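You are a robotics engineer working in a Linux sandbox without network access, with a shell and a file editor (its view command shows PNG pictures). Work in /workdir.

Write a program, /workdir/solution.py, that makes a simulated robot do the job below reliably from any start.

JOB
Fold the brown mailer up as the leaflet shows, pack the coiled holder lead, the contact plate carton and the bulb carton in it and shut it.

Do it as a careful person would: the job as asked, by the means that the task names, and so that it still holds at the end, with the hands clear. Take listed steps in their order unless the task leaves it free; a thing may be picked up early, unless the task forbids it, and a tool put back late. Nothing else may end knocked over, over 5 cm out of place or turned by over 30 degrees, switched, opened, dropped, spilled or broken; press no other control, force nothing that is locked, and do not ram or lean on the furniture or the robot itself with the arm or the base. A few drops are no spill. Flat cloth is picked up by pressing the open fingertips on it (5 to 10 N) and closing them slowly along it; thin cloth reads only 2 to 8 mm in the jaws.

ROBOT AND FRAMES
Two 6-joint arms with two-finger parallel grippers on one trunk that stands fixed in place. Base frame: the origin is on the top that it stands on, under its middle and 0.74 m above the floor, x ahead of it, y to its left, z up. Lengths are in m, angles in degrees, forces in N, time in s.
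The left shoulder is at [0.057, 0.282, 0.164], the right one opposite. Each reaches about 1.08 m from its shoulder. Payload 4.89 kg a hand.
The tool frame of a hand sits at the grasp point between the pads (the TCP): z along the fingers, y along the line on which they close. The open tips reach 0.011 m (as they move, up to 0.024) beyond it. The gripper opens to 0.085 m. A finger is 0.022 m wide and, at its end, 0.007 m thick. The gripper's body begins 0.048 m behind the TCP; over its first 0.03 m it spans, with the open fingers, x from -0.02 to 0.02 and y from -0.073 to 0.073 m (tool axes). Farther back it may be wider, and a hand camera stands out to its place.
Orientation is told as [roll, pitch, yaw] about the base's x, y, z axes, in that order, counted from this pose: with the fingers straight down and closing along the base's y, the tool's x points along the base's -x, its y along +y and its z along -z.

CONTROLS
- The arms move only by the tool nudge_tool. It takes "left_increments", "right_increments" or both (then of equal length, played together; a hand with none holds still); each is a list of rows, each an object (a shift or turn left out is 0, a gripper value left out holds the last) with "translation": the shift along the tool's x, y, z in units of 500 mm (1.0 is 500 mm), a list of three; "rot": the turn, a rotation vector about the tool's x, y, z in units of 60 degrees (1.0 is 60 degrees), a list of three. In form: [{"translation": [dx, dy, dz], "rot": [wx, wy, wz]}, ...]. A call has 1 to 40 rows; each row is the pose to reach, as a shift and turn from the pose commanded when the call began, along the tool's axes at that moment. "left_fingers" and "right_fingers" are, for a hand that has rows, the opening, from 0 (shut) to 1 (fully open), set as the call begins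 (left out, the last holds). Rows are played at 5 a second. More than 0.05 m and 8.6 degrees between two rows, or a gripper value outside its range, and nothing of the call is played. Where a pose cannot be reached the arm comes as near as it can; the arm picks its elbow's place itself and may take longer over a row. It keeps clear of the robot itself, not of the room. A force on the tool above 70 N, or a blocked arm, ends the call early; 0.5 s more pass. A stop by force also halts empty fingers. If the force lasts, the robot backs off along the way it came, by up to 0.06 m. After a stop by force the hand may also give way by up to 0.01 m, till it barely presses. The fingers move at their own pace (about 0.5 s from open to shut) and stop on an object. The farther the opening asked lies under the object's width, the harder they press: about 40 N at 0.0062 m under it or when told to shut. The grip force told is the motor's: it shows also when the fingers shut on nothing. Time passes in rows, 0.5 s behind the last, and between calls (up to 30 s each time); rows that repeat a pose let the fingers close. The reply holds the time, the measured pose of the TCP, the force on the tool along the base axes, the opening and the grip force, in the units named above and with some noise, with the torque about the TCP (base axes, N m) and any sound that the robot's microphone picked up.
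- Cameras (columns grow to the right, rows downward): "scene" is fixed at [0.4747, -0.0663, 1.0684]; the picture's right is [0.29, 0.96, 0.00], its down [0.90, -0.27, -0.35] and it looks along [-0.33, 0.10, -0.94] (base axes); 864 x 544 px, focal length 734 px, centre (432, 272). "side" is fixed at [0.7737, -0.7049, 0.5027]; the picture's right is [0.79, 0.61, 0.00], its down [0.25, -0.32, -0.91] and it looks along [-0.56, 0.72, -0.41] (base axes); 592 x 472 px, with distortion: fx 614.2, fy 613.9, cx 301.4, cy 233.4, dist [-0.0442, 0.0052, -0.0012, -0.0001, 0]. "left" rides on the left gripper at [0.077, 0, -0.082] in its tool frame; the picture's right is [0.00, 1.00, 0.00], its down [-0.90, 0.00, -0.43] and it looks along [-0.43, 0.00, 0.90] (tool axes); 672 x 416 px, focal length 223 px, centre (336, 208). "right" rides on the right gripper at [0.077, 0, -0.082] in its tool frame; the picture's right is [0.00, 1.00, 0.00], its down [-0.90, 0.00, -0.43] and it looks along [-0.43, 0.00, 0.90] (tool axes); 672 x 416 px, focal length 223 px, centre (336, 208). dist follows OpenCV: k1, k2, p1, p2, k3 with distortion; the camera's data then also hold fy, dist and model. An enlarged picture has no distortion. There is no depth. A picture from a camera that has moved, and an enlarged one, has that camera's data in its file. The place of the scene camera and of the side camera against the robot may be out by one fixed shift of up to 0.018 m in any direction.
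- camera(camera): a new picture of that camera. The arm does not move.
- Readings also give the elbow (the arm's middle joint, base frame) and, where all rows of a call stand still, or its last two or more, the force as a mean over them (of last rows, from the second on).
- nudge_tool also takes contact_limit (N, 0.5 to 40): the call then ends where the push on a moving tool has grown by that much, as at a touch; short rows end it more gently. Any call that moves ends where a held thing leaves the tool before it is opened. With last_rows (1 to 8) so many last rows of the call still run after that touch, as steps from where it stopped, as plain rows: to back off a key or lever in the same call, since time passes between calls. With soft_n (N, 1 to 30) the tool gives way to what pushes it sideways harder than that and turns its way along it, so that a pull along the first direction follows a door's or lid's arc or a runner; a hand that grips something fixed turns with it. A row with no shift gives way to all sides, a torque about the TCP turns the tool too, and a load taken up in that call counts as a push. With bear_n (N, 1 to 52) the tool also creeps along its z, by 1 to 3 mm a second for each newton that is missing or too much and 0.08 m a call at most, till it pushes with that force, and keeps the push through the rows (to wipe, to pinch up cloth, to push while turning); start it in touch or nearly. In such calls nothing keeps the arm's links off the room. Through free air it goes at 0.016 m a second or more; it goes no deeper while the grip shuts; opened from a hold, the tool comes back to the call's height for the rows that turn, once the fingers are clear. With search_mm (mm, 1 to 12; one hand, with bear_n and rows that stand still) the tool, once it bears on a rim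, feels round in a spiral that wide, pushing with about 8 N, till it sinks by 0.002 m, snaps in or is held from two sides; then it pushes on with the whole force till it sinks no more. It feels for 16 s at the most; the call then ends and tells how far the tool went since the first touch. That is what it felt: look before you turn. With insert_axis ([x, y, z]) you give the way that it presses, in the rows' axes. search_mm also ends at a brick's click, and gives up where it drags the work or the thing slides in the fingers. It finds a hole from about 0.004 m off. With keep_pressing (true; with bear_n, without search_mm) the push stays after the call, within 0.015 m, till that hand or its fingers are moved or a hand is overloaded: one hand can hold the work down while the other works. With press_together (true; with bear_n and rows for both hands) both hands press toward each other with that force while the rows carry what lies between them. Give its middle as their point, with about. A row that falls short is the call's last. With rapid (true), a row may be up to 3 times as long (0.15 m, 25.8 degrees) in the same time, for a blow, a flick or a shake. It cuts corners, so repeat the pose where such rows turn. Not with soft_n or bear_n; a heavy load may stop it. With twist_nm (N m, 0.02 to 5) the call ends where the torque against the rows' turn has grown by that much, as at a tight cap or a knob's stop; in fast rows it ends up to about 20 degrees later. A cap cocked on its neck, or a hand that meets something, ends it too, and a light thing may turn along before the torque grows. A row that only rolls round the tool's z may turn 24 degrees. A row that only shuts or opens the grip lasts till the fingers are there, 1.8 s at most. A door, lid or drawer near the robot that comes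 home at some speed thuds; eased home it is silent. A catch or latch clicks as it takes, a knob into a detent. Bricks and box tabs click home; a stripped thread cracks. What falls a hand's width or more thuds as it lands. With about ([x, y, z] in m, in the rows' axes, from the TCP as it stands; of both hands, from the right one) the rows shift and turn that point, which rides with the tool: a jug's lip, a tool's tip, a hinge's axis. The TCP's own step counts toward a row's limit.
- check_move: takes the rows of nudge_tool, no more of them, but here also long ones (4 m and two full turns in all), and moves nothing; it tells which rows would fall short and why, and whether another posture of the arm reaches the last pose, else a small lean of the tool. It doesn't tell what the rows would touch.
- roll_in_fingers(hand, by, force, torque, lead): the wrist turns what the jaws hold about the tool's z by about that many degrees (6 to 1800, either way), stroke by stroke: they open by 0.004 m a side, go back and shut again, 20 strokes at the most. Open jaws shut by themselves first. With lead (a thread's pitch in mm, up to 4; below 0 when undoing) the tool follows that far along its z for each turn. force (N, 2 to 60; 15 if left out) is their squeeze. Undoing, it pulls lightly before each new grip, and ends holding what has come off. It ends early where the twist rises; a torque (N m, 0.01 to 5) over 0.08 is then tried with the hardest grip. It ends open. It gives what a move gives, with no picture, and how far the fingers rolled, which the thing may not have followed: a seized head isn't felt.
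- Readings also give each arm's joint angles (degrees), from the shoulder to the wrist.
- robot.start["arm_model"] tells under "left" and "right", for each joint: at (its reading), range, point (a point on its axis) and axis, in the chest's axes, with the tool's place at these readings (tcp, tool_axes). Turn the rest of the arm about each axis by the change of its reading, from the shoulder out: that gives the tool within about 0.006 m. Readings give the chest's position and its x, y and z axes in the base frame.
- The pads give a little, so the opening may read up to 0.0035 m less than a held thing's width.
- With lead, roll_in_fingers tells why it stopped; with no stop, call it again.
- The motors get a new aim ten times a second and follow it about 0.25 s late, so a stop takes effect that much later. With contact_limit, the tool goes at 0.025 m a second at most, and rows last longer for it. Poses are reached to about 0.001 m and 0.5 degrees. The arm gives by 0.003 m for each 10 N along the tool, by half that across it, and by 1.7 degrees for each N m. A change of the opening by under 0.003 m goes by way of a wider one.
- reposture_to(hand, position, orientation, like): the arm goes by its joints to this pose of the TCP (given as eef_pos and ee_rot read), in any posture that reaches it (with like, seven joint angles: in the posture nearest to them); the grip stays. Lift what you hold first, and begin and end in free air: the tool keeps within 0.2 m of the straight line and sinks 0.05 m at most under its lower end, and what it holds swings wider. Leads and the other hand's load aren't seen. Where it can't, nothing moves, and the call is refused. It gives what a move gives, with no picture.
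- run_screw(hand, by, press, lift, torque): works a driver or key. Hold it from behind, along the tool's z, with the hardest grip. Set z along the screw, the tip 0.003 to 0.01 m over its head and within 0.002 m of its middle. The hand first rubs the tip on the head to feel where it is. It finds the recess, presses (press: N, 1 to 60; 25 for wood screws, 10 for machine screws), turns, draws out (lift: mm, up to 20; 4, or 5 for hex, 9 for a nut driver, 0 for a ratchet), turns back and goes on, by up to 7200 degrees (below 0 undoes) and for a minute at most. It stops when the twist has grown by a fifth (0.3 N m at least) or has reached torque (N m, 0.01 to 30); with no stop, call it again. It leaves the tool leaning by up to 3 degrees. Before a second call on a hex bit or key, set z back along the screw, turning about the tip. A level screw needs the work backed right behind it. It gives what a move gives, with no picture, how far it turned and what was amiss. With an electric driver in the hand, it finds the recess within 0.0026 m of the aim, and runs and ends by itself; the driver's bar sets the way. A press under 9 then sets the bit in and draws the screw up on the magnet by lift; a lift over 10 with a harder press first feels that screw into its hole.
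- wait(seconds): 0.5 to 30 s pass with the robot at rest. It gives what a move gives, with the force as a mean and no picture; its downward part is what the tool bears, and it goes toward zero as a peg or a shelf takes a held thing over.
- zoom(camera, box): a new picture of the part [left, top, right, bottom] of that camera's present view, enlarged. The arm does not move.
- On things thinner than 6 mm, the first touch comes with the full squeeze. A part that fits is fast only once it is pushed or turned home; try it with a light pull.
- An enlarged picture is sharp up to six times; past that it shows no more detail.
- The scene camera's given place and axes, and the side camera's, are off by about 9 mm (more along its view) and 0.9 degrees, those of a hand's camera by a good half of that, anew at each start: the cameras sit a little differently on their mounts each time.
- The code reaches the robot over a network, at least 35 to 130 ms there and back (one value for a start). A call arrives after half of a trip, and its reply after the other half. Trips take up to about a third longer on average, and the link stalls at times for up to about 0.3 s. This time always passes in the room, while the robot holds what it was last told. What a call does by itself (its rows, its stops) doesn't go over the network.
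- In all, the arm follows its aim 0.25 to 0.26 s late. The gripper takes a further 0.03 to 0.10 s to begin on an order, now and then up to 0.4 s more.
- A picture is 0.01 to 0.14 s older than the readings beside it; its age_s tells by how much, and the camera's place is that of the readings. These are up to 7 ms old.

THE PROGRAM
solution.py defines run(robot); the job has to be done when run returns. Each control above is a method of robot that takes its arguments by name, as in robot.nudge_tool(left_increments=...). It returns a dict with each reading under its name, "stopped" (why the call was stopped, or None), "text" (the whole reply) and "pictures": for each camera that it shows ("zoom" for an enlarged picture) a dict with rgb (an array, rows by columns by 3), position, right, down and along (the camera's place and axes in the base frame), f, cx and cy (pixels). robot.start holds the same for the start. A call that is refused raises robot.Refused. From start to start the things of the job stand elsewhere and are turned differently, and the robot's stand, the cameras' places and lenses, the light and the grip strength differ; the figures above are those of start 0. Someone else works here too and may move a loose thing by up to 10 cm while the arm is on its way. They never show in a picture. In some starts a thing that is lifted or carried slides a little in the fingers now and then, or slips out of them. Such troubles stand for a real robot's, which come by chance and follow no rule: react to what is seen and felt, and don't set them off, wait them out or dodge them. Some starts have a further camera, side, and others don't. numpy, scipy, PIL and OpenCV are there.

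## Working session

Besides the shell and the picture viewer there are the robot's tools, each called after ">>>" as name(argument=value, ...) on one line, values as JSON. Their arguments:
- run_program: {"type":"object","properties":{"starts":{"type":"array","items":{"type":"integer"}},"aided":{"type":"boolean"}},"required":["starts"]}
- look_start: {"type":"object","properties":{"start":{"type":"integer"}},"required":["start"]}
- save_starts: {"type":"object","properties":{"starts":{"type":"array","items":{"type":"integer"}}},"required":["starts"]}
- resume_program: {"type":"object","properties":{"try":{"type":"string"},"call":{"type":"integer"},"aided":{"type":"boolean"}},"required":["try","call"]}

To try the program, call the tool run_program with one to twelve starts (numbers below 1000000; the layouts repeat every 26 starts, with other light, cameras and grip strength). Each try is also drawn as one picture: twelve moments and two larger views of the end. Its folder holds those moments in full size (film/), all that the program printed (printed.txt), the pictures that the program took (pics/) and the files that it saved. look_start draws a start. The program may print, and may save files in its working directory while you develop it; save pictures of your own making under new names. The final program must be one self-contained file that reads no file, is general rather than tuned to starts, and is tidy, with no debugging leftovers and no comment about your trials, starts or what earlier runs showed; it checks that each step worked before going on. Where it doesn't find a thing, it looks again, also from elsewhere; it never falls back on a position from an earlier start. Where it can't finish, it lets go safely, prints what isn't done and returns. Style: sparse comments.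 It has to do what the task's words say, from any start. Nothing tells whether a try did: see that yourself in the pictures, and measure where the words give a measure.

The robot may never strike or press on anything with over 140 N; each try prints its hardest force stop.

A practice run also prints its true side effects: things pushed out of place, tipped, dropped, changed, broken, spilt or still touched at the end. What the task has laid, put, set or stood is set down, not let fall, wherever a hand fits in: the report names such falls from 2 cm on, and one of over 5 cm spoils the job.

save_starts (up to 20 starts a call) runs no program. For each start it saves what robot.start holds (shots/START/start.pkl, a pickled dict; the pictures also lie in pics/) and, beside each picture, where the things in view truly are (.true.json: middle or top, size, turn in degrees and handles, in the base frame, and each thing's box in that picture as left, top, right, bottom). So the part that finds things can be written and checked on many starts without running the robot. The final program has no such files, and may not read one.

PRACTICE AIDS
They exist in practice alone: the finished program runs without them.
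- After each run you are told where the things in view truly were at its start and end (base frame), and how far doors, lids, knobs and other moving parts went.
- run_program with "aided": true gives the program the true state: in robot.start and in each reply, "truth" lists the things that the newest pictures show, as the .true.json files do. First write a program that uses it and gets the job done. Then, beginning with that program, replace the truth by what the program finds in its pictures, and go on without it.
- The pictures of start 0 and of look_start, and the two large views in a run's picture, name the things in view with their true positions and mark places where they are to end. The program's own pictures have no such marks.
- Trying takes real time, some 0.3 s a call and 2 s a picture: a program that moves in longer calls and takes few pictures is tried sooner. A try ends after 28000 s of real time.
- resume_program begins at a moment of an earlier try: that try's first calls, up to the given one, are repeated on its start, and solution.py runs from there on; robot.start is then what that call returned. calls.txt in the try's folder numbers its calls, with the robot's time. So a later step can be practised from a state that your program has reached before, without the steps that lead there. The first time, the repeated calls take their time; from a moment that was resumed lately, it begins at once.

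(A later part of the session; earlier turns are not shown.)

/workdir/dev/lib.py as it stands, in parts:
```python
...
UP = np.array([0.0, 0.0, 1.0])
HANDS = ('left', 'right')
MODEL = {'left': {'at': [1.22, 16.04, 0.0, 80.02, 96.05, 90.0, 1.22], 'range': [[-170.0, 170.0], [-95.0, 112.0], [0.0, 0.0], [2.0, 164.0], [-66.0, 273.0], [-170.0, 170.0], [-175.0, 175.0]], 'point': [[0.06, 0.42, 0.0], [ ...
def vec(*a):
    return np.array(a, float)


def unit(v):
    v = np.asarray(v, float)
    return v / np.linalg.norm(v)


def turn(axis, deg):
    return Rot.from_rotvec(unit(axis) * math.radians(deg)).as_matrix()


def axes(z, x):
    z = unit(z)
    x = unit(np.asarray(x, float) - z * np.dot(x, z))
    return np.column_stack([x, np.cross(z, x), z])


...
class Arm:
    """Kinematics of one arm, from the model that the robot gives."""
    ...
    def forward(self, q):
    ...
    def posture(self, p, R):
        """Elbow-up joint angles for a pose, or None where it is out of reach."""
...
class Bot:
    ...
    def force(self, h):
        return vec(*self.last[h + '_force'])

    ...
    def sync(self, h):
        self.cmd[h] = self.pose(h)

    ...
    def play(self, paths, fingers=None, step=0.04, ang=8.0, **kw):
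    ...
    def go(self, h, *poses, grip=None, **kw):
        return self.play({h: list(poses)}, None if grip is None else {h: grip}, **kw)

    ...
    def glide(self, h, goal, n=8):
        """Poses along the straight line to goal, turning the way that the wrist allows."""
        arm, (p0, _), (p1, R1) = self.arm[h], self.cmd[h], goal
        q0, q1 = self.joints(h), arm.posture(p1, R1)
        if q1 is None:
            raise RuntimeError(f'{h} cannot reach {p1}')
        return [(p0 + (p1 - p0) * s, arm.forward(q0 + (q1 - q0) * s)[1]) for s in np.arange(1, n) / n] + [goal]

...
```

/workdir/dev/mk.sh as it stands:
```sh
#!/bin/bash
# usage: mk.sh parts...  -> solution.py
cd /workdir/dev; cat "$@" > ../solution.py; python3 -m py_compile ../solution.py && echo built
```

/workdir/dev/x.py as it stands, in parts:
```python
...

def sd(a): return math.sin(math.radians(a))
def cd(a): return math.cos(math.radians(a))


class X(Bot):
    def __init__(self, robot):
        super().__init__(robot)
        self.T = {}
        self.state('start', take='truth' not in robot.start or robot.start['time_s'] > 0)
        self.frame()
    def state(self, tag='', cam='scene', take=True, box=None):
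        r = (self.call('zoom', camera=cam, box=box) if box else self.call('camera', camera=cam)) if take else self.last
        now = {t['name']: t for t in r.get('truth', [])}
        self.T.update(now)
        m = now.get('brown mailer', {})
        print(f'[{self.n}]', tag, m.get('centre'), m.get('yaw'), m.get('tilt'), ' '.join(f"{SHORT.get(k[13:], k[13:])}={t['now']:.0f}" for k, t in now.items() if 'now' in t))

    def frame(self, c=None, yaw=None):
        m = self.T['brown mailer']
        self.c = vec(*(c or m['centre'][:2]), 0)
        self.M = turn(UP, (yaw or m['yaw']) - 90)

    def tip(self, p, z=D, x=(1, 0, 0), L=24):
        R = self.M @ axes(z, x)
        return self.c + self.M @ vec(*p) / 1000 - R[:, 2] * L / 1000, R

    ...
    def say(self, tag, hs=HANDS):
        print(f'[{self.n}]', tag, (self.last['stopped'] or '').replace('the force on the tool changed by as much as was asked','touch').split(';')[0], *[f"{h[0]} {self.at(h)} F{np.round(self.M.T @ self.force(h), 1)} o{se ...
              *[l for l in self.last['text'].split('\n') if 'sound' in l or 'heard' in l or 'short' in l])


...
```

```bash
cd /workdir; sed "s/'truth': .*//" runs/014_start4/printed.txt | cut -c1-1500; cp runs/014_start4/pics/004_side.png /tmp/a.png
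```

```text
[0] start [0.259, -0.023, 0.002] 94.0 0 lfe=-0 li=-0 lt=-0 lo=-0 rfe=-0 F=0 rt=-0 ro=-0 lbe=0 ri=-0
[2] above  l [546.4 128.  298.9] F[-0.4 -0.3  0.1] o84.9 r [160.9   0.2  24.1] F[-0.5 -0.5 -0.2] o0.0
[3] post  l [546.5 128.  298.9] F[-0.1 -0.2  0.7] o84.9 r [61.9 -0.1 24.5] F[-0.7 -0.4 -0.9] o0.0
{'stopped': None, 'text': 'left hand would fall short: row 20 (row 20: the arm would meet the other arm; short by 0.004 m and 0.0 degrees; no clear posture reaches the last pose from here; it does with the tool turned by [0.0, 15.0, -3.0] degrees about the base axes)', 'left hand would fall short': 'row 20 (row 20: the arm would meet the other arm; short by 0.004 m and 0.0 degrees; no clear posture reaches the last pose from here; it does with the tool turned by [0.0, 15.0, -3.0] degrees about the base axes)', 
{'stopped': None, 'text': "left hand would fall short: row 8, 9, 10, 11, 12 (row 8: the arm would meet the robot's body; short by 0.002 m and 3.0 degrees; another posture of the arm reaches the last pose)", 'left hand would fall short': "row 8, 9, 10, 11, 12 (row 8: the arm would meet the robot's body; short by 0.002 m and 3.0 degrees; another posture of the arm reaches the last pose)", cp: cannot stat 'runs/014_start4/pics/004_side.png': No such file or directory
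```

View /tmp/a.png

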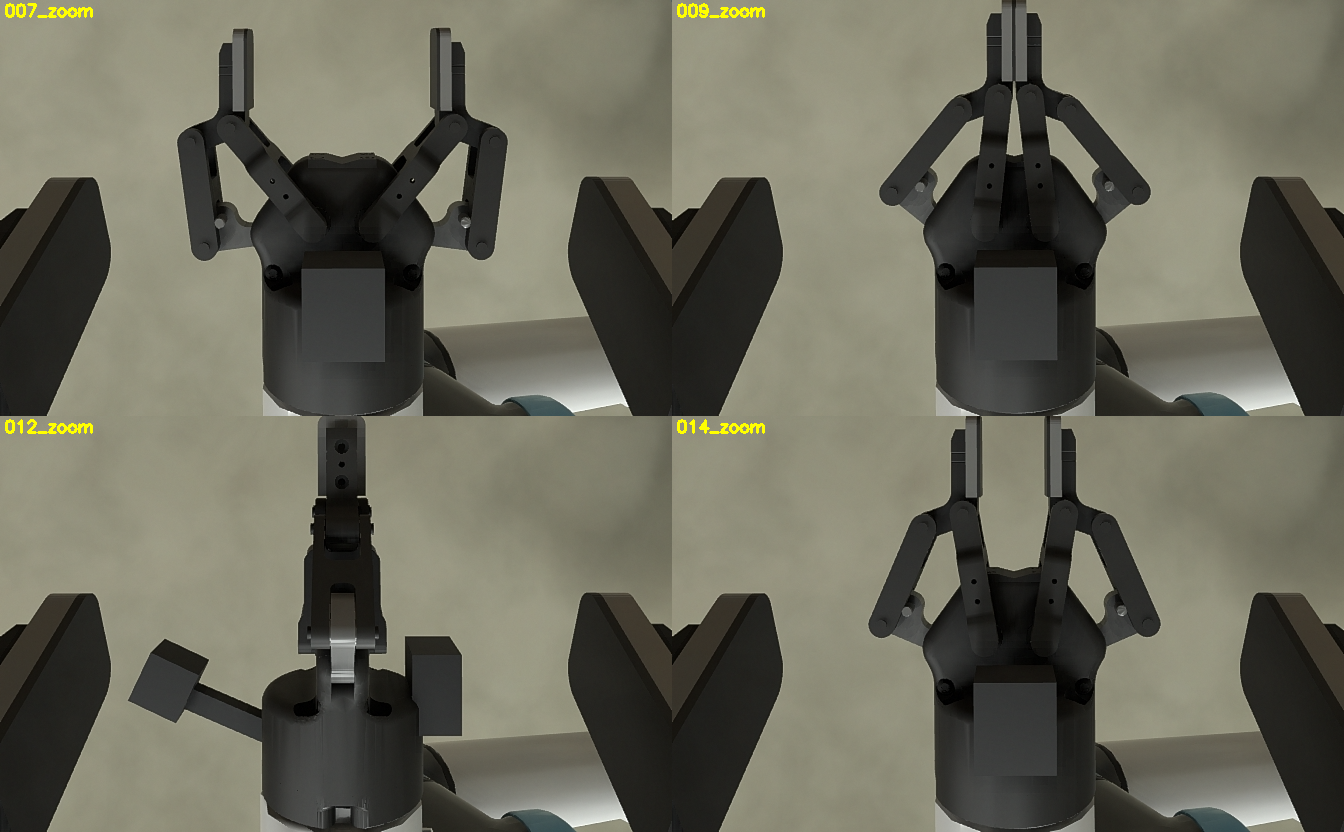

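```bash
cd /workdir
cat > dev/model.py <<'E'


# The blank, in mm: X runs toward the front wall, Y along it, Z up from the table.
# Each panel: parent, a point on its crease, the crease's axis, outline.
def _both(half):
    return half + [(x, -y) for x, y in half[::-1]]


def _arc(cx, cy, r, a0, a1, n):
    return [(cx + r * cd(a), cy + r * sd(a)) for a in np.linspace(a0, a1, n)]


def _panels():
    P = {'base': (None, None, None, _both([(51.3, 82.9), (-51.3, 82.9)])),
         'front': ('base', (51.3, 0), (0, -1, 0), _both(_arc(106, 0, 11, 165, 90, 4) + [(106, 80), (51.3, 80)])),
         'back': ('base', (-51.3, 0), (0, 1, 0), _both([(-51.3, 80), (-106.4, 80)])),
         'lid': ('back', (-106.4, 0), (0, 1, 0), _both([(-106.4, 72.3), (-207, 72.3)])),
         'tuck': ('lid', (-207, 0), (0, 1, 0), _both([(-207, 67.7)] + _arc(-234.5, 45.7, 22, 90, 180, 6)))}
    ear = [(54.5, 80), (104, 80), (103, 102), (88, 127), (58, 127), (54.5, 123.5)]
    wing = [(-109.5, 72.3), (-111.5, 81), (-117.5, 93), (-127, 104), (-139, 112.5), (-153, 118.5), (-184.5, 118.5), (-201, 72.3)]
    for s, n in ((1, '+'), (-1, '-')):
        for name, parent, y, outline in (
                ('front ear', 'front', 80, ear), ('back ear', 'back', 80, [(-x, y) for x, y in ear]), ('wing', 'lid', 72.3, wing),
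                ('outer', 'base', 82.9, [(52.8, 82.9), (52.8, 138.1), (-52.8, 138.1), (-52.8, 82.9)]),
                ('top', 'outer' + n, 138.1, [(48.8, 138.1), (48.5, 145.3), (-48.5, 145.3), (-48.8, 138.1)]),
                ('inner', 'top' + n, 145.3, [(48.5, 145.3), (45.7, 197.7), (-45.7, 197.7), (-48.5, 145.3)])):
            P[name + n] = (parent, (0, s * y), (s, 0, 0), [(a, s * b) for a, b in outline])
    return P


PANELS = _panels()
HALF = 1.5


def fold(angles):
    """Each panel's (rotation, shift) for the given crease angles."""
    out = {}
    for name, (parent, at, axis, _) in PANELS.items():
        if parent is None:
            out[name] = np.eye(3), np.zeros(3)
            continue
        R, t = out[parent]
        S, p = turn(axis, angles.get(name, 0)), vec(*at, HALF)
        out[name] = R @ S, t + R @ (p - S @ p)
    return out
E
python3 - <<'E'
s=open('/workdir/dev/x.py').read()
s=s.replace("def sd(a): return math.sin(math.radians(a))\ndef cd(a): return math.cos(math.radians(a))\n","")
open('/workdir/dev/x.py','w').write(s)
s=open('/workdir/dev/lib.py').read()
s=s.replace("def unit(v)","def sd(a):\n    return math.sin(math.radians(a))\n\n\ndef cd(a):\n    return math.cos(math.radians(a))\n\n\ndef unit(v)")
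open('/workdir/dev/lib.py','w').write(s)
E
cat > dev/geo.py <<'E'
"""offline clearance checks; hand given as (tip mm, R, opening mm)"""
exec(open('/workdir/dev/lib.py').read()); exec(open('/workdir/dev/model.py').read())
from scipy.spatial import cKDTree
np.set_printoptions(suppress=True, precision=1)
D=-UP
def lean(dx=0, dy=0): return -unit([math.tan(math.radians(dx)), math.tan(math.radians(dy)), 1])
def boxpts(x,y,d,st=2.5):
    g=[np.linspace(a,b,max(2,int((b-a)/st)+1)) for a,b in (x,y,d)]
    P=np.stack(np.meshgrid(*g,indexing='ij'),-1)
    m=np.zeros(P.shape[:3],bool); m[[0,-1]]=1; m[:,[0,-1]]=1; m[:,:,[0,-1]]=1
    return P[m]
def reach(w): return float(np.interp(w,[0,10,30,50,70,85],[24,24,23,20.5,16,11]))
def hand(w):
    """named point sets (x,y,depth behind tip)"""
    h=w/2; k=24-reach(w); out={}
    bx=np.interp(w,[0,30,85],[58,62,65]); by=np.interp(w,[0,30,85],[90,96,103])
    def link(a,b,r,hx):
        return np.array([(x,a[0]+(b[0]-a[0])*t+r*cd(q),a[1]+(b[1]-a[1])*t+r*sd(q)) for t in np.linspace(0,1,20) for q in range(0,360,45) for x in np.linspace(-hx,hx,7)])
    for s,n in((1,'+'),(-1,'-')):
        m=vec(1,s,1)
        out['finger'+n]=np.vstack([boxpts((-11,11),(h,h+6.5),(0,38),1.5),boxpts((-8,8),(h+6.5,h+13),(6,40),1.5)])*m
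        out['knuckle'+n]=np.vstack([link((h+7,45),(h+24,50),6,14),link((h+24,50),(bx,by),6,14),link((h+7,46),(13,107-k),6,19),link((bx,by),(30,102-k),6,10)])*m
    out['palm']=boxpts((-20,20),(-22,22),(72-k,100-k),4)
    out['body']=np.vstack([boxpts((-20,20),(-43,43),(95-k,120-k),4),[(38*cd(a),38*sd(a),d-k) for a in range(0,360,8) for d in range(120,230,4)]])
    out['block']=boxpts((-56,-30),(-17,17),(103-k,150-k),4)
    out['cam']=np.vstack([boxpts((64,100),(-17,17),(104-k,141-k),4),boxpts((38,66),(-6,6),(122-k,152-k),4)])
    return out
def place(tip,R,w): return {k:np.asarray(tip,float)+(v*vec(1,1,-1))@R.T for k,v in hand(w).items()}
def polydist(P,poly):
    poly=np.array(poly,float); a=poly; b=np.roll(poly,-1,0)
    ab=b-a; t=np.clip(((P[:,None]-a)*ab).sum(-1)/(ab**2).sum(-1),0,1)
    d=np.linalg.norm(P[:,None]-a-t[...,None]*ab,axis=-1).min(1)
    c=((a[:,1]>P[:,None,1])!=(b[:,1]>P[:,None,1]))&(P[:,None,0]<ab[:,0]*(P[:,None,1]-a[:,1])/(ab[:,1]+1e-12)+a[:,0])
    return np.where(c.sum(1)%2==1,0,d)
ARM={h:Arm(MODEL[h],vec(0,0,.164)) for h in HANDS}
def check(tag,angles,c=(270,0),lim=6,**hands):
    F=fold(angles); res=[]; H={h:place(*v) for h,v in hands.items()}; arms={}
    for h,parts in H.items():
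        for pn,P in parts.items():
            if P[:,2].min()<lim and (P[P[:,2]<lim,0]+c[0]).min()<350 and not pn.startswith('finger'): res.append(f'{h[0]}.{pn}/table {P[:,2].min():.0f}')
            for name,(R,t) in F.items():
                Q=(P-t)@R; z=np.abs(Q[:,2]-HALF); m=z<lim+HALF
                if m.any():
                    d=np.hypot(polydist(Q[m,:2],PANELS[name][3]),np.maximum(z[m]-HALF,0)).min()
                    if d<lim: res.append(f'{h[0]}.{pn}/{name} {d:.0f}')
        tip,R,w=hands[h]; p=(np.asarray(tip)+vec(*c,0)-R[:,2]*reach(w))/1000
        q=ARM[h].posture(p,R)
        if q is None: res.append(f'{h[0]} UNREACHABLE')
        else:
            pts=ARM[h].forward(q)[2]; arms[h]=q
            wc=p-R[:,2]*.242; res.append(f'{h[0]}[wr {np.hypot(wc[0]-.06,abs(.42*(1 if h=="left" else -1)-wc[1]))*1000:.0f} el {q[2]:.0f} j5 {q[4]:.0f} j6 {q[5]:.0f}]')
    if len(H)==2:
        for a,P in H['left'].items():
            T=cKDTree(P)
            for b,Q in H['right'].items():
                d=T.query(Q,distance_upper_bound=12)[0].min()
                if d<12: res.append(f'l.{a}/r.{b} {d:.0f}')
        wl,wr=[np.asarray(hands[h][0])-hands[h][1][:,2]*266 for h in HANDS]
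        res.append(f'wrists {np.linalg.norm(wl-wr):.0f}')
    print(tag,'; '.join(res))
E
cd dev; python3 - <<'E'
from geo import *
for ln in (45,50,55):
  for x in ((1,0,0),(-1,0,0)):
    B=((0,0,3+11*sd(ln)),axes(lean(ln,0),x),70)
    check((ln,x),{'back':133},left=B,right=((-51+130*.68-10,-100,130*.73+5),axes(D,(0,-1,0)),0))
for a in (0,30,60,90,110):
    check(a,{'back':a},left=B,right=((-51.3-143*cd(a)-6.5,-100,143*sd(a)),axes(D,(0,-1,0)),0))
E
```

```text
(45, (1, 0, 0)) l.finger+/base 0; l.finger-/base 0; l.body/lid 0; l.body/tuck 0; l.block/lid 0; l.block/tuck 0; l[wr 575 el 106 j5 67 j6 -155]; r.finger-/wing- 3; r[wr 398 el 131 j5 90 j6 -56]; wrists 252
(45, (-1, 0, 0)) l.finger+/base 0; l.finger-/base 0; l.body/lid 0; l.body/tuck 0; l.cam/lid 2; l.cam/tuck 0; l[wr 575 el 106 j5 67 j6 25]; r.finger-/wing- 3; r[wr 398 el 131 j5 90 j6 -56]; wrists 252
(50, (1, 0, 0)) l.finger+/base 0; l.finger-/base 0; l.body/lid 6; l.body/tuck 5; l.block/lid 0; l.block/tuck 0; l[wr 585 el 104 j5 66 j6 -158]; r.finger-/wing- 3; r[wr 398 el 131 j5 90 j6 -56]; wrists 273
(50, (-1, 0, 0)) l.finger+/base 0; l.finger-/base 0; l.body/lid 6; l.body/tuck 5; l.cam/lid 5; l.cam/tuck 0; l[wr 585 el 104 j5 66 j6 22]; r.finger-/wing- 3; r[wr 398 el 131 j5 90 j6 -56]; wrists 273
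(55, (1, 0, 0)) l.finger+/base 0; l.finger-/base 0; l.block/lid 0; l.block/tuck 0; l[wr 595 el 101 j5 64 j6 -160]; r.finger-/wing- 3; r[wr 398 el 131 j5 90 j6 -56]; wrists 295
(55, (-1, 0, 0)) l.finger+/base 0; l.finger-/base 0; l.cam/tuck 0; l[wr 595 el 101 j5 64 j6 20]; r.finger-/wing- 3; r[wr 398 el 131 j5 90 j6 -56]; wrists 295
0 l.finger+/base 0; l.finger-/base 0; l[wr 595 el 101 j5 64 j6 20]; r.finger+/wing- 5; r.finger-/wing- 0; r[wr 320 el 150 j5 90 j6 -26]; wrists 442
30 l.finger+/base 0; l.finger-/base 0; l[wr 595 el 101 j5 64 j6 20]; r.finger+/wing- 5; r.finger-/wing- 0; r[wr 321 el 143 j5 90 j6 -30]; wrists 447
60 l.finger+/base 0; l.finger-/base 0; l[wr 595 el 101 j5 64 j6 20]; r.finger+/wing- 5; r.finger-/wing- 0; r[wr 330 el 137 j5 90 j6 -38]; wrists 426
90 l.finger+/base 0; l.finger-/base 0; l[wr 595 el 101 j5 64 j6 20]; r.finger+/wing- 5; r.finger-/wing- 0; r[wr 354 el 132 j5 90 j6 -48]; wrists 382
110 l.finger+/base 0; l.finger-/base 0; l[wr 595 el 101 j5 64 j6 20]; r.finger+/wing- 4; r.finger-/wing- 0; r[wr 378 el 130 j5 90 j6 -53]; wrists 342
```

```bash
cd /workdir; python3 - <<'E'
s=open('dev/x.py').read()
s=s.replace('''    def tip(self''','''    def locate(self, tag='loc'):
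        self.state(tag)
        known = {'brown mailer': (0, 0), 'brown mailer front wall': (51.3, 0), 'brown mailer back wall': (-51.3, 0), 'brown mailer left outer wall': (0, -82.9), 'brown mailer right outer wall': (0, 82.9)}
        for side, s in (('left', -1), ('right', 1)):
            if abs(self.now.get(f'brown mailer {side} outer wall', {}).get('now', 9)) < 2:
                known[f'brown mailer {side} wall top'] = (0, s * 138.1); known[f'brown mailer {side} inner wall'] = (0, s * 145.3)
        A = np.array([complex(*v) for k, v in known.items() if k in self.now]) / 1000
        B = np.array([complex(*self.now[k].get('pivot', self.now[k]['centre'])[:2]) for k in known if k in self.now])
        r = np.sum((B - B.mean()) * np.conj(A - A.mean())); r /= abs(r)
        c = B.mean() - r * A.mean()
        self.frame([c.real, c.imag], 90 + math.degrees(np.angle(r)))
        print('    at', round(c.real, 4), round(c.imag, 4), round(math.degrees(np.angle(r)), 2))

    def press(self, h, p, z, x, w, force=20, L=None):
        L = reach(w) if L is None else L
        p = vec(*p)
        self.go(h, *[self.tip(p - 2 * UP, z, x, L)] * 3)
        d = 2
        for i in range(5):
            f = self.force(h)[2]
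            if f > force * .8: break
            d += min(4, (force - f) / 4.0)
            self.go(h, *[self.tip(p - d * UP, z, x, L)] * 3)
        print('    press', h, round(d, 1), self.force(h), self.at(h, L))

    def tip(self''').replace("self.T.update(now)","self.T.update(now); self.now = now")
s+='''

def reach(w):
    return float(np.interp(w, [0, 10, 30, 50, 70, 85], [24, 24, 23, 20.5, 16, 11]))


def rim(hinge, out, r, a, off=1.5):
    """point on a flap's outer face"""
    out = vec(*out)
    return vec(*hinge, 1.5) + r * (cd(a) * out + sd(a) * UP) - off * (cd(a) * UP - sd(a) * out)
'''
open('dev/x.py','w').write(s)
E
cat > dev/s0.py <<'E'


def s0(b):
    b.locate()
    x = (1, 0, 0)
    b.play({'left': b.glide('left', b.tip((60, 60, 120), D, x)) + [b.tip((0, 0, 12), D, x, reach(80))],
            'right': b.glide('right', (vec(.3, -.25, .2), axes(D, (0, -1, 0))))}, {'left': .08, 'right': 0})
    b.press('left', (0, 0, 3), D, x, 80, 15)
    p, R = b.cmd['left']
    q = R.T @ b.M, b.M.T @ (p - b.c)
    b.frame([.27, 0.0001], 90)
    b.go('left', (b.c + q[1], q[0].T), step=.01, ang=3)
    b.say('slid')
    b.go('left', b.tip((0, 0, 25), D, x))
    b.locate()
E
cat > dev/e1.py <<'E'


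def run(robot):
    b = X(robot)
    s0(b)
    zl, x = lean(60, 0), (1, 0, 0)
    zr = lean(0, -5)
    b.go('left', b.tip((15, 0, 60), lean(30, 0), x), b.tip((15, 0, 25), zl, x, reach(80)))
    b.press('left', (15, 0, 3 + 11 * sd(60)), zl, x, 80)
    b.go('right', *b.glide('right', b.tip((-215, -108, 100), zr, x)), b.tip((-208, -108, 10), zr, x))
    b.locate()
    R = 139.2
    def at(a, over, deep=0, r=R): return b.tip(rim((-51.3, -106), (-1, 0, 0), r - over, a) - vec(11, 0, deep), zr, x)
    b.go('right', at(0, -4), at(0, -4)); b.say('down')
    for o in (0, 1, 2, 3):
        b.go('right', *[at(0, o)] * 3); b.say(o)
    for a in (2, 5, 10, 15, 20):
        b.go('right', *[at(a, 3)] * 3); b.say(a)
    b.state()
    b.go('right', at(20, -10), at(20, -10)); b.state('free')
E
dev/mk.sh lib.py model.py x.py s0.py e1.py
```

```text
built
```

>>> run_program(starts=[8], aided=true)

```text
start 8: the program ran to its end; ended at 34 s after 26 calls; force stops 0; side effects: kit box is still touched; picture: runs/015_start8/film.png
truly, at the start (base frame, m): brown mailer middle [0.217, -0.008, 0.002], turned 94.0 degrees; coiled holder lead middle [0.235, -0.31, 0.009], turned 139.0 degrees; brown mailer inside top [0.213, -0.008, 0.003], turned 94.0 degrees; contact plate carton middle [0.072, 0.213, 0.01], turned 41.0 degrees; bulb carton middle [0.227, 0.257, 0.014], turned 71.0 degrees; brown mailer left front ear middle [0.302, -0.104, 0.002], turned to -0.0 degrees (shut 90.0, open 0.0); brown mailer front wall middle [0.296, -0.002, 0.002], turned to 0.0 degrees (shut 90.0, open 0.0)
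truly, at the end (base frame, m): brown mailer middle [0.235, -0.005, 0.002], turned 94.0 degrees; coiled holder lead middle [0.235, -0.31, 0.009], turned 139.0 degrees; brown mailer inside top [0.231, -0.006, 0.003], turned 94.0 degrees; contact plate carton middle [0.072, 0.213, 0.01], turned 41.0 degrees; bulb carton middle [0.227, 0.257, 0.014], turned 71.0 degrees; brown mailer front wall middle [0.314, 0.0, 0.002], turned to 0.3 degrees (shut 90.0, open 0.0); brown mailer left lid wing middle [0.084, -0.107, 0.002], turned to 0.5 degrees (shut 90.0, open 0.0); brown mailer back wall middle [0.156, -0.01, 0.002], turned to 0.0 degrees (shut 90.0, open 0.0); brown mailer left outer wall middle [0.242, -0.116, 0.002], turned to 0.2 degrees (shut 90.0, open 0.0); brown mailer right outer wall middle [0.228, 0.106, 0.002], turned to 0.2 degrees (shut 90.0, open 0.0); brown mailer left front ear middle [0.319, -0.103, 0.002], turned to 0.4 degrees (shut 90.0, open 0.0); brown mailer right front ear middle [0.306, 0.102, 0.002], turned to 0.5 degrees (shut 90.0, open 0.0); brown mailer tuck flap middle [0.006, -0.02, 0.002], turned to -0.7 degrees (shut 90.0, open 0.0); brown mailer lid middle [0.079, -0.015, 0.002], turned to 0.3 degrees (shut 90.0, open 0.0); brown mailer left wall top middle [0.244, -0.147, 0.002], turned to -0.0 degrees (shut 90.0, open 0.0); brown mailer right wall top middle [0.227, 0.136, 0.002], turned to 0.0 degrees (shut 90.0, open 0.0)
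truly, parts that move: brown mailer left front ear turns from 90 (shut) to 0 (open) degrees: -0 at the start, -0 to 0.4 on the way, 0.4 at the end; brown mailer front wall turns from 90 (shut) to 0 (open) degrees: 0 at the start, 0 to 0.3 on the way, 0.3 at the end; brown mailer right front ear turns from 90 (shut) to 0 (open) degrees: -0 at the start, -0 to 0.5 on the way, 0.5 at the end; brown mailer right outer wall turns from 90 (shut) to 0 (open) degrees: -0 at the start, -0 to 0.2 on the way, 0.2 at the end; brown mailer right wall top turns from 90 (shut) to 0 (open) degrees: -0 at the start, -0 to -0 on the way, 0 at the end; brown mailer right inner wall turns from 90 (shut) to 0 (open) degrees: -0 at the start, -0 to -0 on the way, -0 at the end; brown mailer left inner wall turns from 90 (shut) to 0 (open) degrees: -0 at the start, -0 to -0 on the way, -0 at the end; brown mailer left wall top turns from 90 (shut) to 0 (open) degrees: -0 at the start, -0 to -0 on the way, -0 at the end
[0] start [0.217, -0.008, 0.002] 94.0 0 lfe=-0 F=0
[1] loc [0.217, -0.008, 0.002] 94.0 0 lfe=-0 F=0
    at 0.2174 -0.008 4.4
    press left 4.8 [-3.4  0.  22.8] [-0.4 -0.7  2. ]
[6] slid stopped in row 4 (left hand): the held thing left the tool l [-38.4  -6.  -10. ] F[-1.6 -0.2  2.9] o84.4 r [  30.  -249.9  175.5] F[ 0.1 -0.8  0.5] o0.0
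[8] loc [0.234, -0.005, 0.002] 93.0 0 F=0 B=0 ro=0 lo=0 rfe=0 lfe=0 rbe=0 lbe=0 rt=0 lt=-0 lid=-0
    at 0.2344 -0.005 3.41
    press left 5.0 [-2.4  0.  18.8] [14.3 -0.4 12. ]
[13] loc [0.235, -0.005, 0.002] 93.0 0 F=0 lw=0 B=0 lo=0 ro=0 lfe=0 rfe=0 tuck flap=-0 lid=-0 lbe=0 lt=-0
    at 0.2347 -0.005 3.31
[14] down  l [ 4.2 -0.4  6.4] F[-2.2  2.1 19. ] o80.7 r [-205.5 -105.8    0.1] F[-0.9 -1.2  3.4] o0.0
[15] 0  l [ 4.2 -0.4  6.4] F[-1.5  0.2 19.3] o80.7 r [-201.  -105.7    0.2] F[-0.6 -0.3  3.9] o0.0
[16] 1  l [ 4.2 -0.4  6.4] F[-2.7  0.9 19.2] o80.7 r [-200.6 -105.3    0.1] F[-1.9 -1.9  4.2] o0.0
[17] 2  l [ 4.3 -0.4  6.4] F[-1.3  1.  20.1] o80.7 r [-199.8 -105.6    0.1] F[-4.2  0.9  3.6] o0.0
[18] 3  l [ 4.4 -0.4  6.4] F[-2.5  0.1 19.4] o80.7 r [-199.5 -105.6    0.1] F[-6.9 -1.2  6.5] o0.0
[19] 2  l [ 4.7 -0.5  6.4] F[-0.2  0.7 18.7] o81.2 r [-199.2 -106.     3.6] F[-3.8  0.1 -0.3] o0.0
[20] 5  l [ 4.8 -0.5  6.2] F[-1.9  0.5 19.5] o81.2 r [-199.  -106.2   10.4] F[-3.  -2.4  0. ] o0.0
[21] 10  l [ 4.9 -0.4  6.1] F[-1.2  0.1 18.9] o81.2 r [-197.4 -105.8   22. ] F[-2.4 -2.2 -1.1] o0.0
[22] 15  l [ 4.9 -0.4  6.1] F[-1.4  1.  19.1] o81.2 r [-193.8 -105.    34.7] F[-0.5  0.6  0.2] o0.0
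[23] 20  l [ 4.9 -0.4  6.2] F[-1.7  0.6 18.4] o81.2 r [-190.4 -105.9   45.9] F[ 0.5  1.1 -0.4] o0.0
[24]  [0.235, -0.005, 0.002] 94.0 0 F=0 lw=0 B=0 lo=0 ro=0 lfe=0 rfe=0 lid=0 tuck flap=-1 lbe=0 lt=-0
[26] free [0.235, -0.005, 0.002] 94.0 0 F=0 lw=0 B=0 lo=0 ro=0 lfe=0 rfe=0 tuck flap=-1 lid=0 lt=-0 rt=0
```

```bash
cd /workdir; cat > dev/s0.py <<'E'


def s0(b):
    b.locate()
    x = (1, 0, 0)
    b.play({'left': b.glide('left', b.tip((60, 60, 120), D, x)) + [b.tip((0, 0, 8), D, x, reach(85))],
            'right': b.glide('right', (vec(.3, -.25, .2), axes(D, (0, -1, 0))))}, {'left': .085, 'right': 0})
    b.go('left', *[b.tip((0, 0, 3), D, x, 11)] * 5, bear_n=12); b.say('bear'); b.sync('left')
    p, R = b.cmd['left']
    b.frame([.27, 0.0001], 90)
    q, R = b.tip((0, 0, 3), D, x, 11)
    q[2] = p[2]
    b.go('left', (q, R), step=.01, ang=3, bear_n=12)
    b.say('slid'); b.sync('left')
    b.go('left', b.tip((0, 0, 25), D, x))
    b.locate()


def lift(b, h, hinge, out, R, z, x, angles, half=11, deep=-0.7, want=6, over=0, log=True):
    out = vec(*out)
    def at(a): return b.tip(rim(hinge, out, R - over, a) + half * out - deep * UP, z, x)
    def radial(a): return float(b.M.T @ b.force(h) @ (cd(a) * out + sd(a) * UP))
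    a = angles[0]
    for i in range(8):
        b.go(h, *[at(a)] * 3)
        f = radial(a)
        if log: b.say(f'seek {over:.1f} {f:.1f}', [h])
        if f > want * .75: break
        over += 1.5 if f < 2 else (want - f) / 2.5
    for a in angles[1:]:
        b.go(h, *[at(a)] * 3)
        f = radial(a)
        if log: b.say(f'{a} over {over:.1f} f {f:.1f}', [h])
        over += float(np.clip((want - f) / 3, -1.5, 1.5))
    return over
E
cat > dev/e1.py <<'E'


def run(robot):
    b = X(robot)
    s0(b)
    zl, x = lean(60, 0), (1, 0, 0)
    zr = D
    b.go('left', b.tip((15, 0, 60), lean(30, 0), x), b.tip((15, 0, 25), zl, x, 11))
    b.press('left', (15, 0, 3 + 11 * sd(60)), zl, x, 85)
    b.go('right', *b.glide('right', b.tip((-215, -85, 100), zr, x)), b.tip((-216, -85, 8), zr, x), b.tip((-216, -85, 1), zr, x))
    b.locate()
    lift(b, 'right', (-51.3, -85), (-1, 0, 0), 147.5, zr, x, [0, 1, 3, 6, 9, 12, 16, 20, 24, 28, 32, 36, 40])
    b.state()
    b.go('right', b.tip((-215, -85, 100), zr, x)); b.state('free')
E
dev/mk.sh lib.py model.py x.py s0.py e1.py
```

```text
built
```

>>> run_program(starts=[8], aided=true)

```text
start 8: the program ran to its end; ended at 46 s after 36 calls; force stops 0; side effects: kit box is still touched; picture: runs/016_start8/film.png
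truly, at the start (base frame, m): brown mailer middle [0.217, -0.008, 0.002], turned 94.0 degrees; coiled holder lead middle [0.235, -0.31, 0.009], turned 139.0 degrees; brown mailer inside top [0.213, -0.008, 0.003], turned 94.0 degrees; contact plate carton middle [0.072, 0.213, 0.01], turned 41.0 degrees; bulb carton middle [0.227, 0.257, 0.014], turned 71.0 degrees; brown mailer left front ear middle [0.302, -0.104, 0.002], turned to -0.0 degrees (shut 90.0, open 0.0); brown mailer front wall middle [0.296, -0.002, 0.002], turned to 0.0 degrees (shut 90.0, open 0.0)
truly, at the end (base frame, m): brown mailer middle [0.26, -0.003, 0.002], turned 92.0 degrees; coiled holder lead middle [0.235, -0.31, 0.009], turned 139.0 degrees; brown mailer inside top [0.256, -0.003, 0.003], turned 92.0 degrees; contact plate carton middle [0.072, 0.213, 0.01], turned 41.0 degrees; bulb carton middle [0.227, 0.257, 0.014], turned 71.0 degrees; brown mailer front wall middle [0.339, 0.0, 0.002], turned to 0.3 degrees (shut 90.0, open 0.0); brown mailer back wall middle [0.181, -0.006, 0.002], turned to 0.0 degrees (shut 90.0, open 0.0); brown mailer right outer wall middle [0.256, 0.108, 0.002], turned to 0.1 degrees (shut 90.0, open 0.0); brown mailer left outer wall middle [0.265, -0.114, 0.002], turned to 0.3 degrees (shut 90.0, open 0.0); brown mailer right front ear middle [0.334, 0.102, 0.002], turned to 0.2 degrees (shut 90.0, open 0.0); brown mailer left front ear middle [0.342, -0.102, 0.002], turned to 0.0 degrees (shut 90.0, open 0.0); brown mailer left lid wing middle [0.107, -0.101, 0.002], turned to -0.0 degrees (shut 90.0, open 0.0); brown mailer right wall top middle [0.255, 0.139, 0.002], turned to -0.0 degrees (shut 90.0, open 0.0); brown mailer left wall top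 middle [0.266, -0.145, 0.002], turned to -0.0 degrees (shut 90.0, open 0.0); brown mailer right back ear middle [0.179, 0.096, 0.002], turned to 0.4 degrees (shut 90.0, open 0.0); brown mailer left back ear middle [0.187, -0.109, 0.002], turned to 0.4 degrees (shut 90.0, open 0.0)
truly, parts that move: brown mailer left front ear turns from 90 (shut) to 0 (open) degrees: -0 at the start, -0 to -0 on the way, 0 at the end; brown mailer front wall turns from 90 (shut) to 0 (open) degrees: 0 at the start, 0 to 0.3 on the way, 0.3 at the end; brown mailer right front ear turns from 90 (shut) to 0 (open) degrees: -0 at the start, -0 to 0.2 on the way, 0.2 at the end; brown mailer right outer wall turns from 90 (shut) to 0 (open) degrees: -0 at the start, -0 to 0.2 on the way, 0.1 at the end; brown mailer right wall top turns from 90 (shut) to 0 (open) degrees: -0 at the start, -0 to -0 on the way, -0 at the end; brown mailer right inner wall turns from 90 (shut) to 0 (open) degrees: -0 at the start, -0 to -0 on the way, 0 at the end; brown mailer left inner wall turns from 90 (shut) to 0 (open) degrees: -0 at the start, -0 to -0 on the way, -0 at the end; brown mailer left wall top turns from 90 (shut) to 0 (open) degrees: -0 at the start, -0 to -0 on the way, -0 at the end
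[0] start [0.217, -0.008, 0.002] 94.0 0 lfe=-0 F=0
[1] loc [0.217, -0.008, 0.002] 94.0 0 lfe=-0 F=0
    at 0.2174 -0.008 4.4
[4] bear  l [ -0.6  -0.2 -10.5] F[-0.6  0.  11.7] o85.4 r [  64.1 -247.9  176.1] F[-0.7  0.4  0.1] o0.1
[5] slid  l [ -0.5   0.5 -12.9] F[-3.9 -0.1  8.7] o87.7 r [  30.3 -250.4  176.1] F[ 0.  -0.3 -0.3] o0.1
[7] loc [0.26, -0.003, 0.002] 92.0 0 F=0 B=0 ro=0 lo=0 rfe=0 lfe=0 rbe=0 lbe=0 rt=-0 lt=-0 lid=-0
    at 0.2599 -0.003 2.36
    press left 6.3 [-3.1  1.2 21.3] [15.2  0.3 11.8]
[13] loc [0.26, -0.003, 0.002] 92.0 0 F=0 lw=0 tuck flap=0 B=0 lid=-0 ro=0 lo=0 rfe=0 lfe=0 lbe=0 rt=-0
    at 0.2602 -0.003 2.13
[14] seek 0.0 0.6  r [-208.8  -84.1    1.8] F[-0.6 -0.5  0.4] o0.1
[15] seek 1.5 2.3  r [-208.3  -83.9    1.9] F[-2.3 -0.3  0.5] o0.1
[16] seek 3.0 2.9  r [-205.8  -83.9    2.7] F[-2.9 -0.9  5.9] o0.1
[17] seek 4.2 3.2  r [-204.5  -83.7    2.7] F[-3.2  1.1  6.1] o0.1
[18] seek 5.3 2.8  r [-203.6  -83.9    2.6] F[-2.8  0.4  5.8] o0.1
[19] seek 6.6 3.1  r [-202.9  -83.6    2.7] F[-3.1 -0.3  5.3] o0.1
[20] seek 7.8 2.7  r [-201.   -83.8    2.6] F[-2.7 -0.8  6.1] o0.1
[21] seek 9.1 4.0  r [-200.3  -83.8    2.8] F[-4.  -0.4  5.6] o0.1
[22] 1 over 9.9 f -0.0  r [-198.9  -84.1    2.8] F[0.  0.5 0.1] o0.1
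[23] 3 over 11.4 f -0.4  r [-197.3  -83.8    8.3] F[0.4 0.3 0.6] o0.1
[24] 6 over 12.9 f 0.1  r [-194.9  -84.1   14.5] F[-0.1 -0.7 -0.4] o0.1
[25] 9 over 14.4 f -0.1  r [-192.9  -84.4   21.8] F[0.1 0.3 0.1] o0.1
[26] 12 over 15.9 f 0.5  r [-190.5  -84.3   28.7] F[-0.3  1.5  1. ] o0.1
[27] 16 over 17.4 f 0.9  r [-187.   -84.5   36.8] F[-0.9  0.1  0. ] o0.1
[28] 20 over 18.9 f 0.8  r [-182.9  -83.8   45.1] F[-0.9  0.1 -0.1] o0.1
[29] 24 over 20.4 f -0.6  r [-178.2  -84.1   52.8] F[ 0.4 -0.1 -0.6] o0.1
[30] 28 over 21.9 f 0.3  r [-173.4  -84.1   59.6] F[ 0.1 -0.4  0.7] o0.1
[31] 32 over 23.4 f 1.2  r [-167.5  -84.4   66.6] F[-0.9  0.6  0.8] o0.1
[32] 36 over 24.9 f -0.0  r [-161.4  -84.1   73.1] F[-0.1  0.3 -0.2] o0.1
[33] 40 over 26.4 f 0.3  r [-155.2  -84.7   79.4] F[-0.  -0.5  0.4] o0.1
[34]  [0.26, -0.003, 0.002] 92.0 0 F=0 lw=-0 B=0 ro=0 lo=0 rfe=0 lfe=0 lbe=0 lid=-0 rt=-0 lt=-0
[36] free [0.26, -0.003, 0.002] 92.0 0 F=0 B=0 ro=0 lo=0 rfe=0 lfe=0 lw=-0 rt=-0 lt=-0 rbe=0 lbe=0
```

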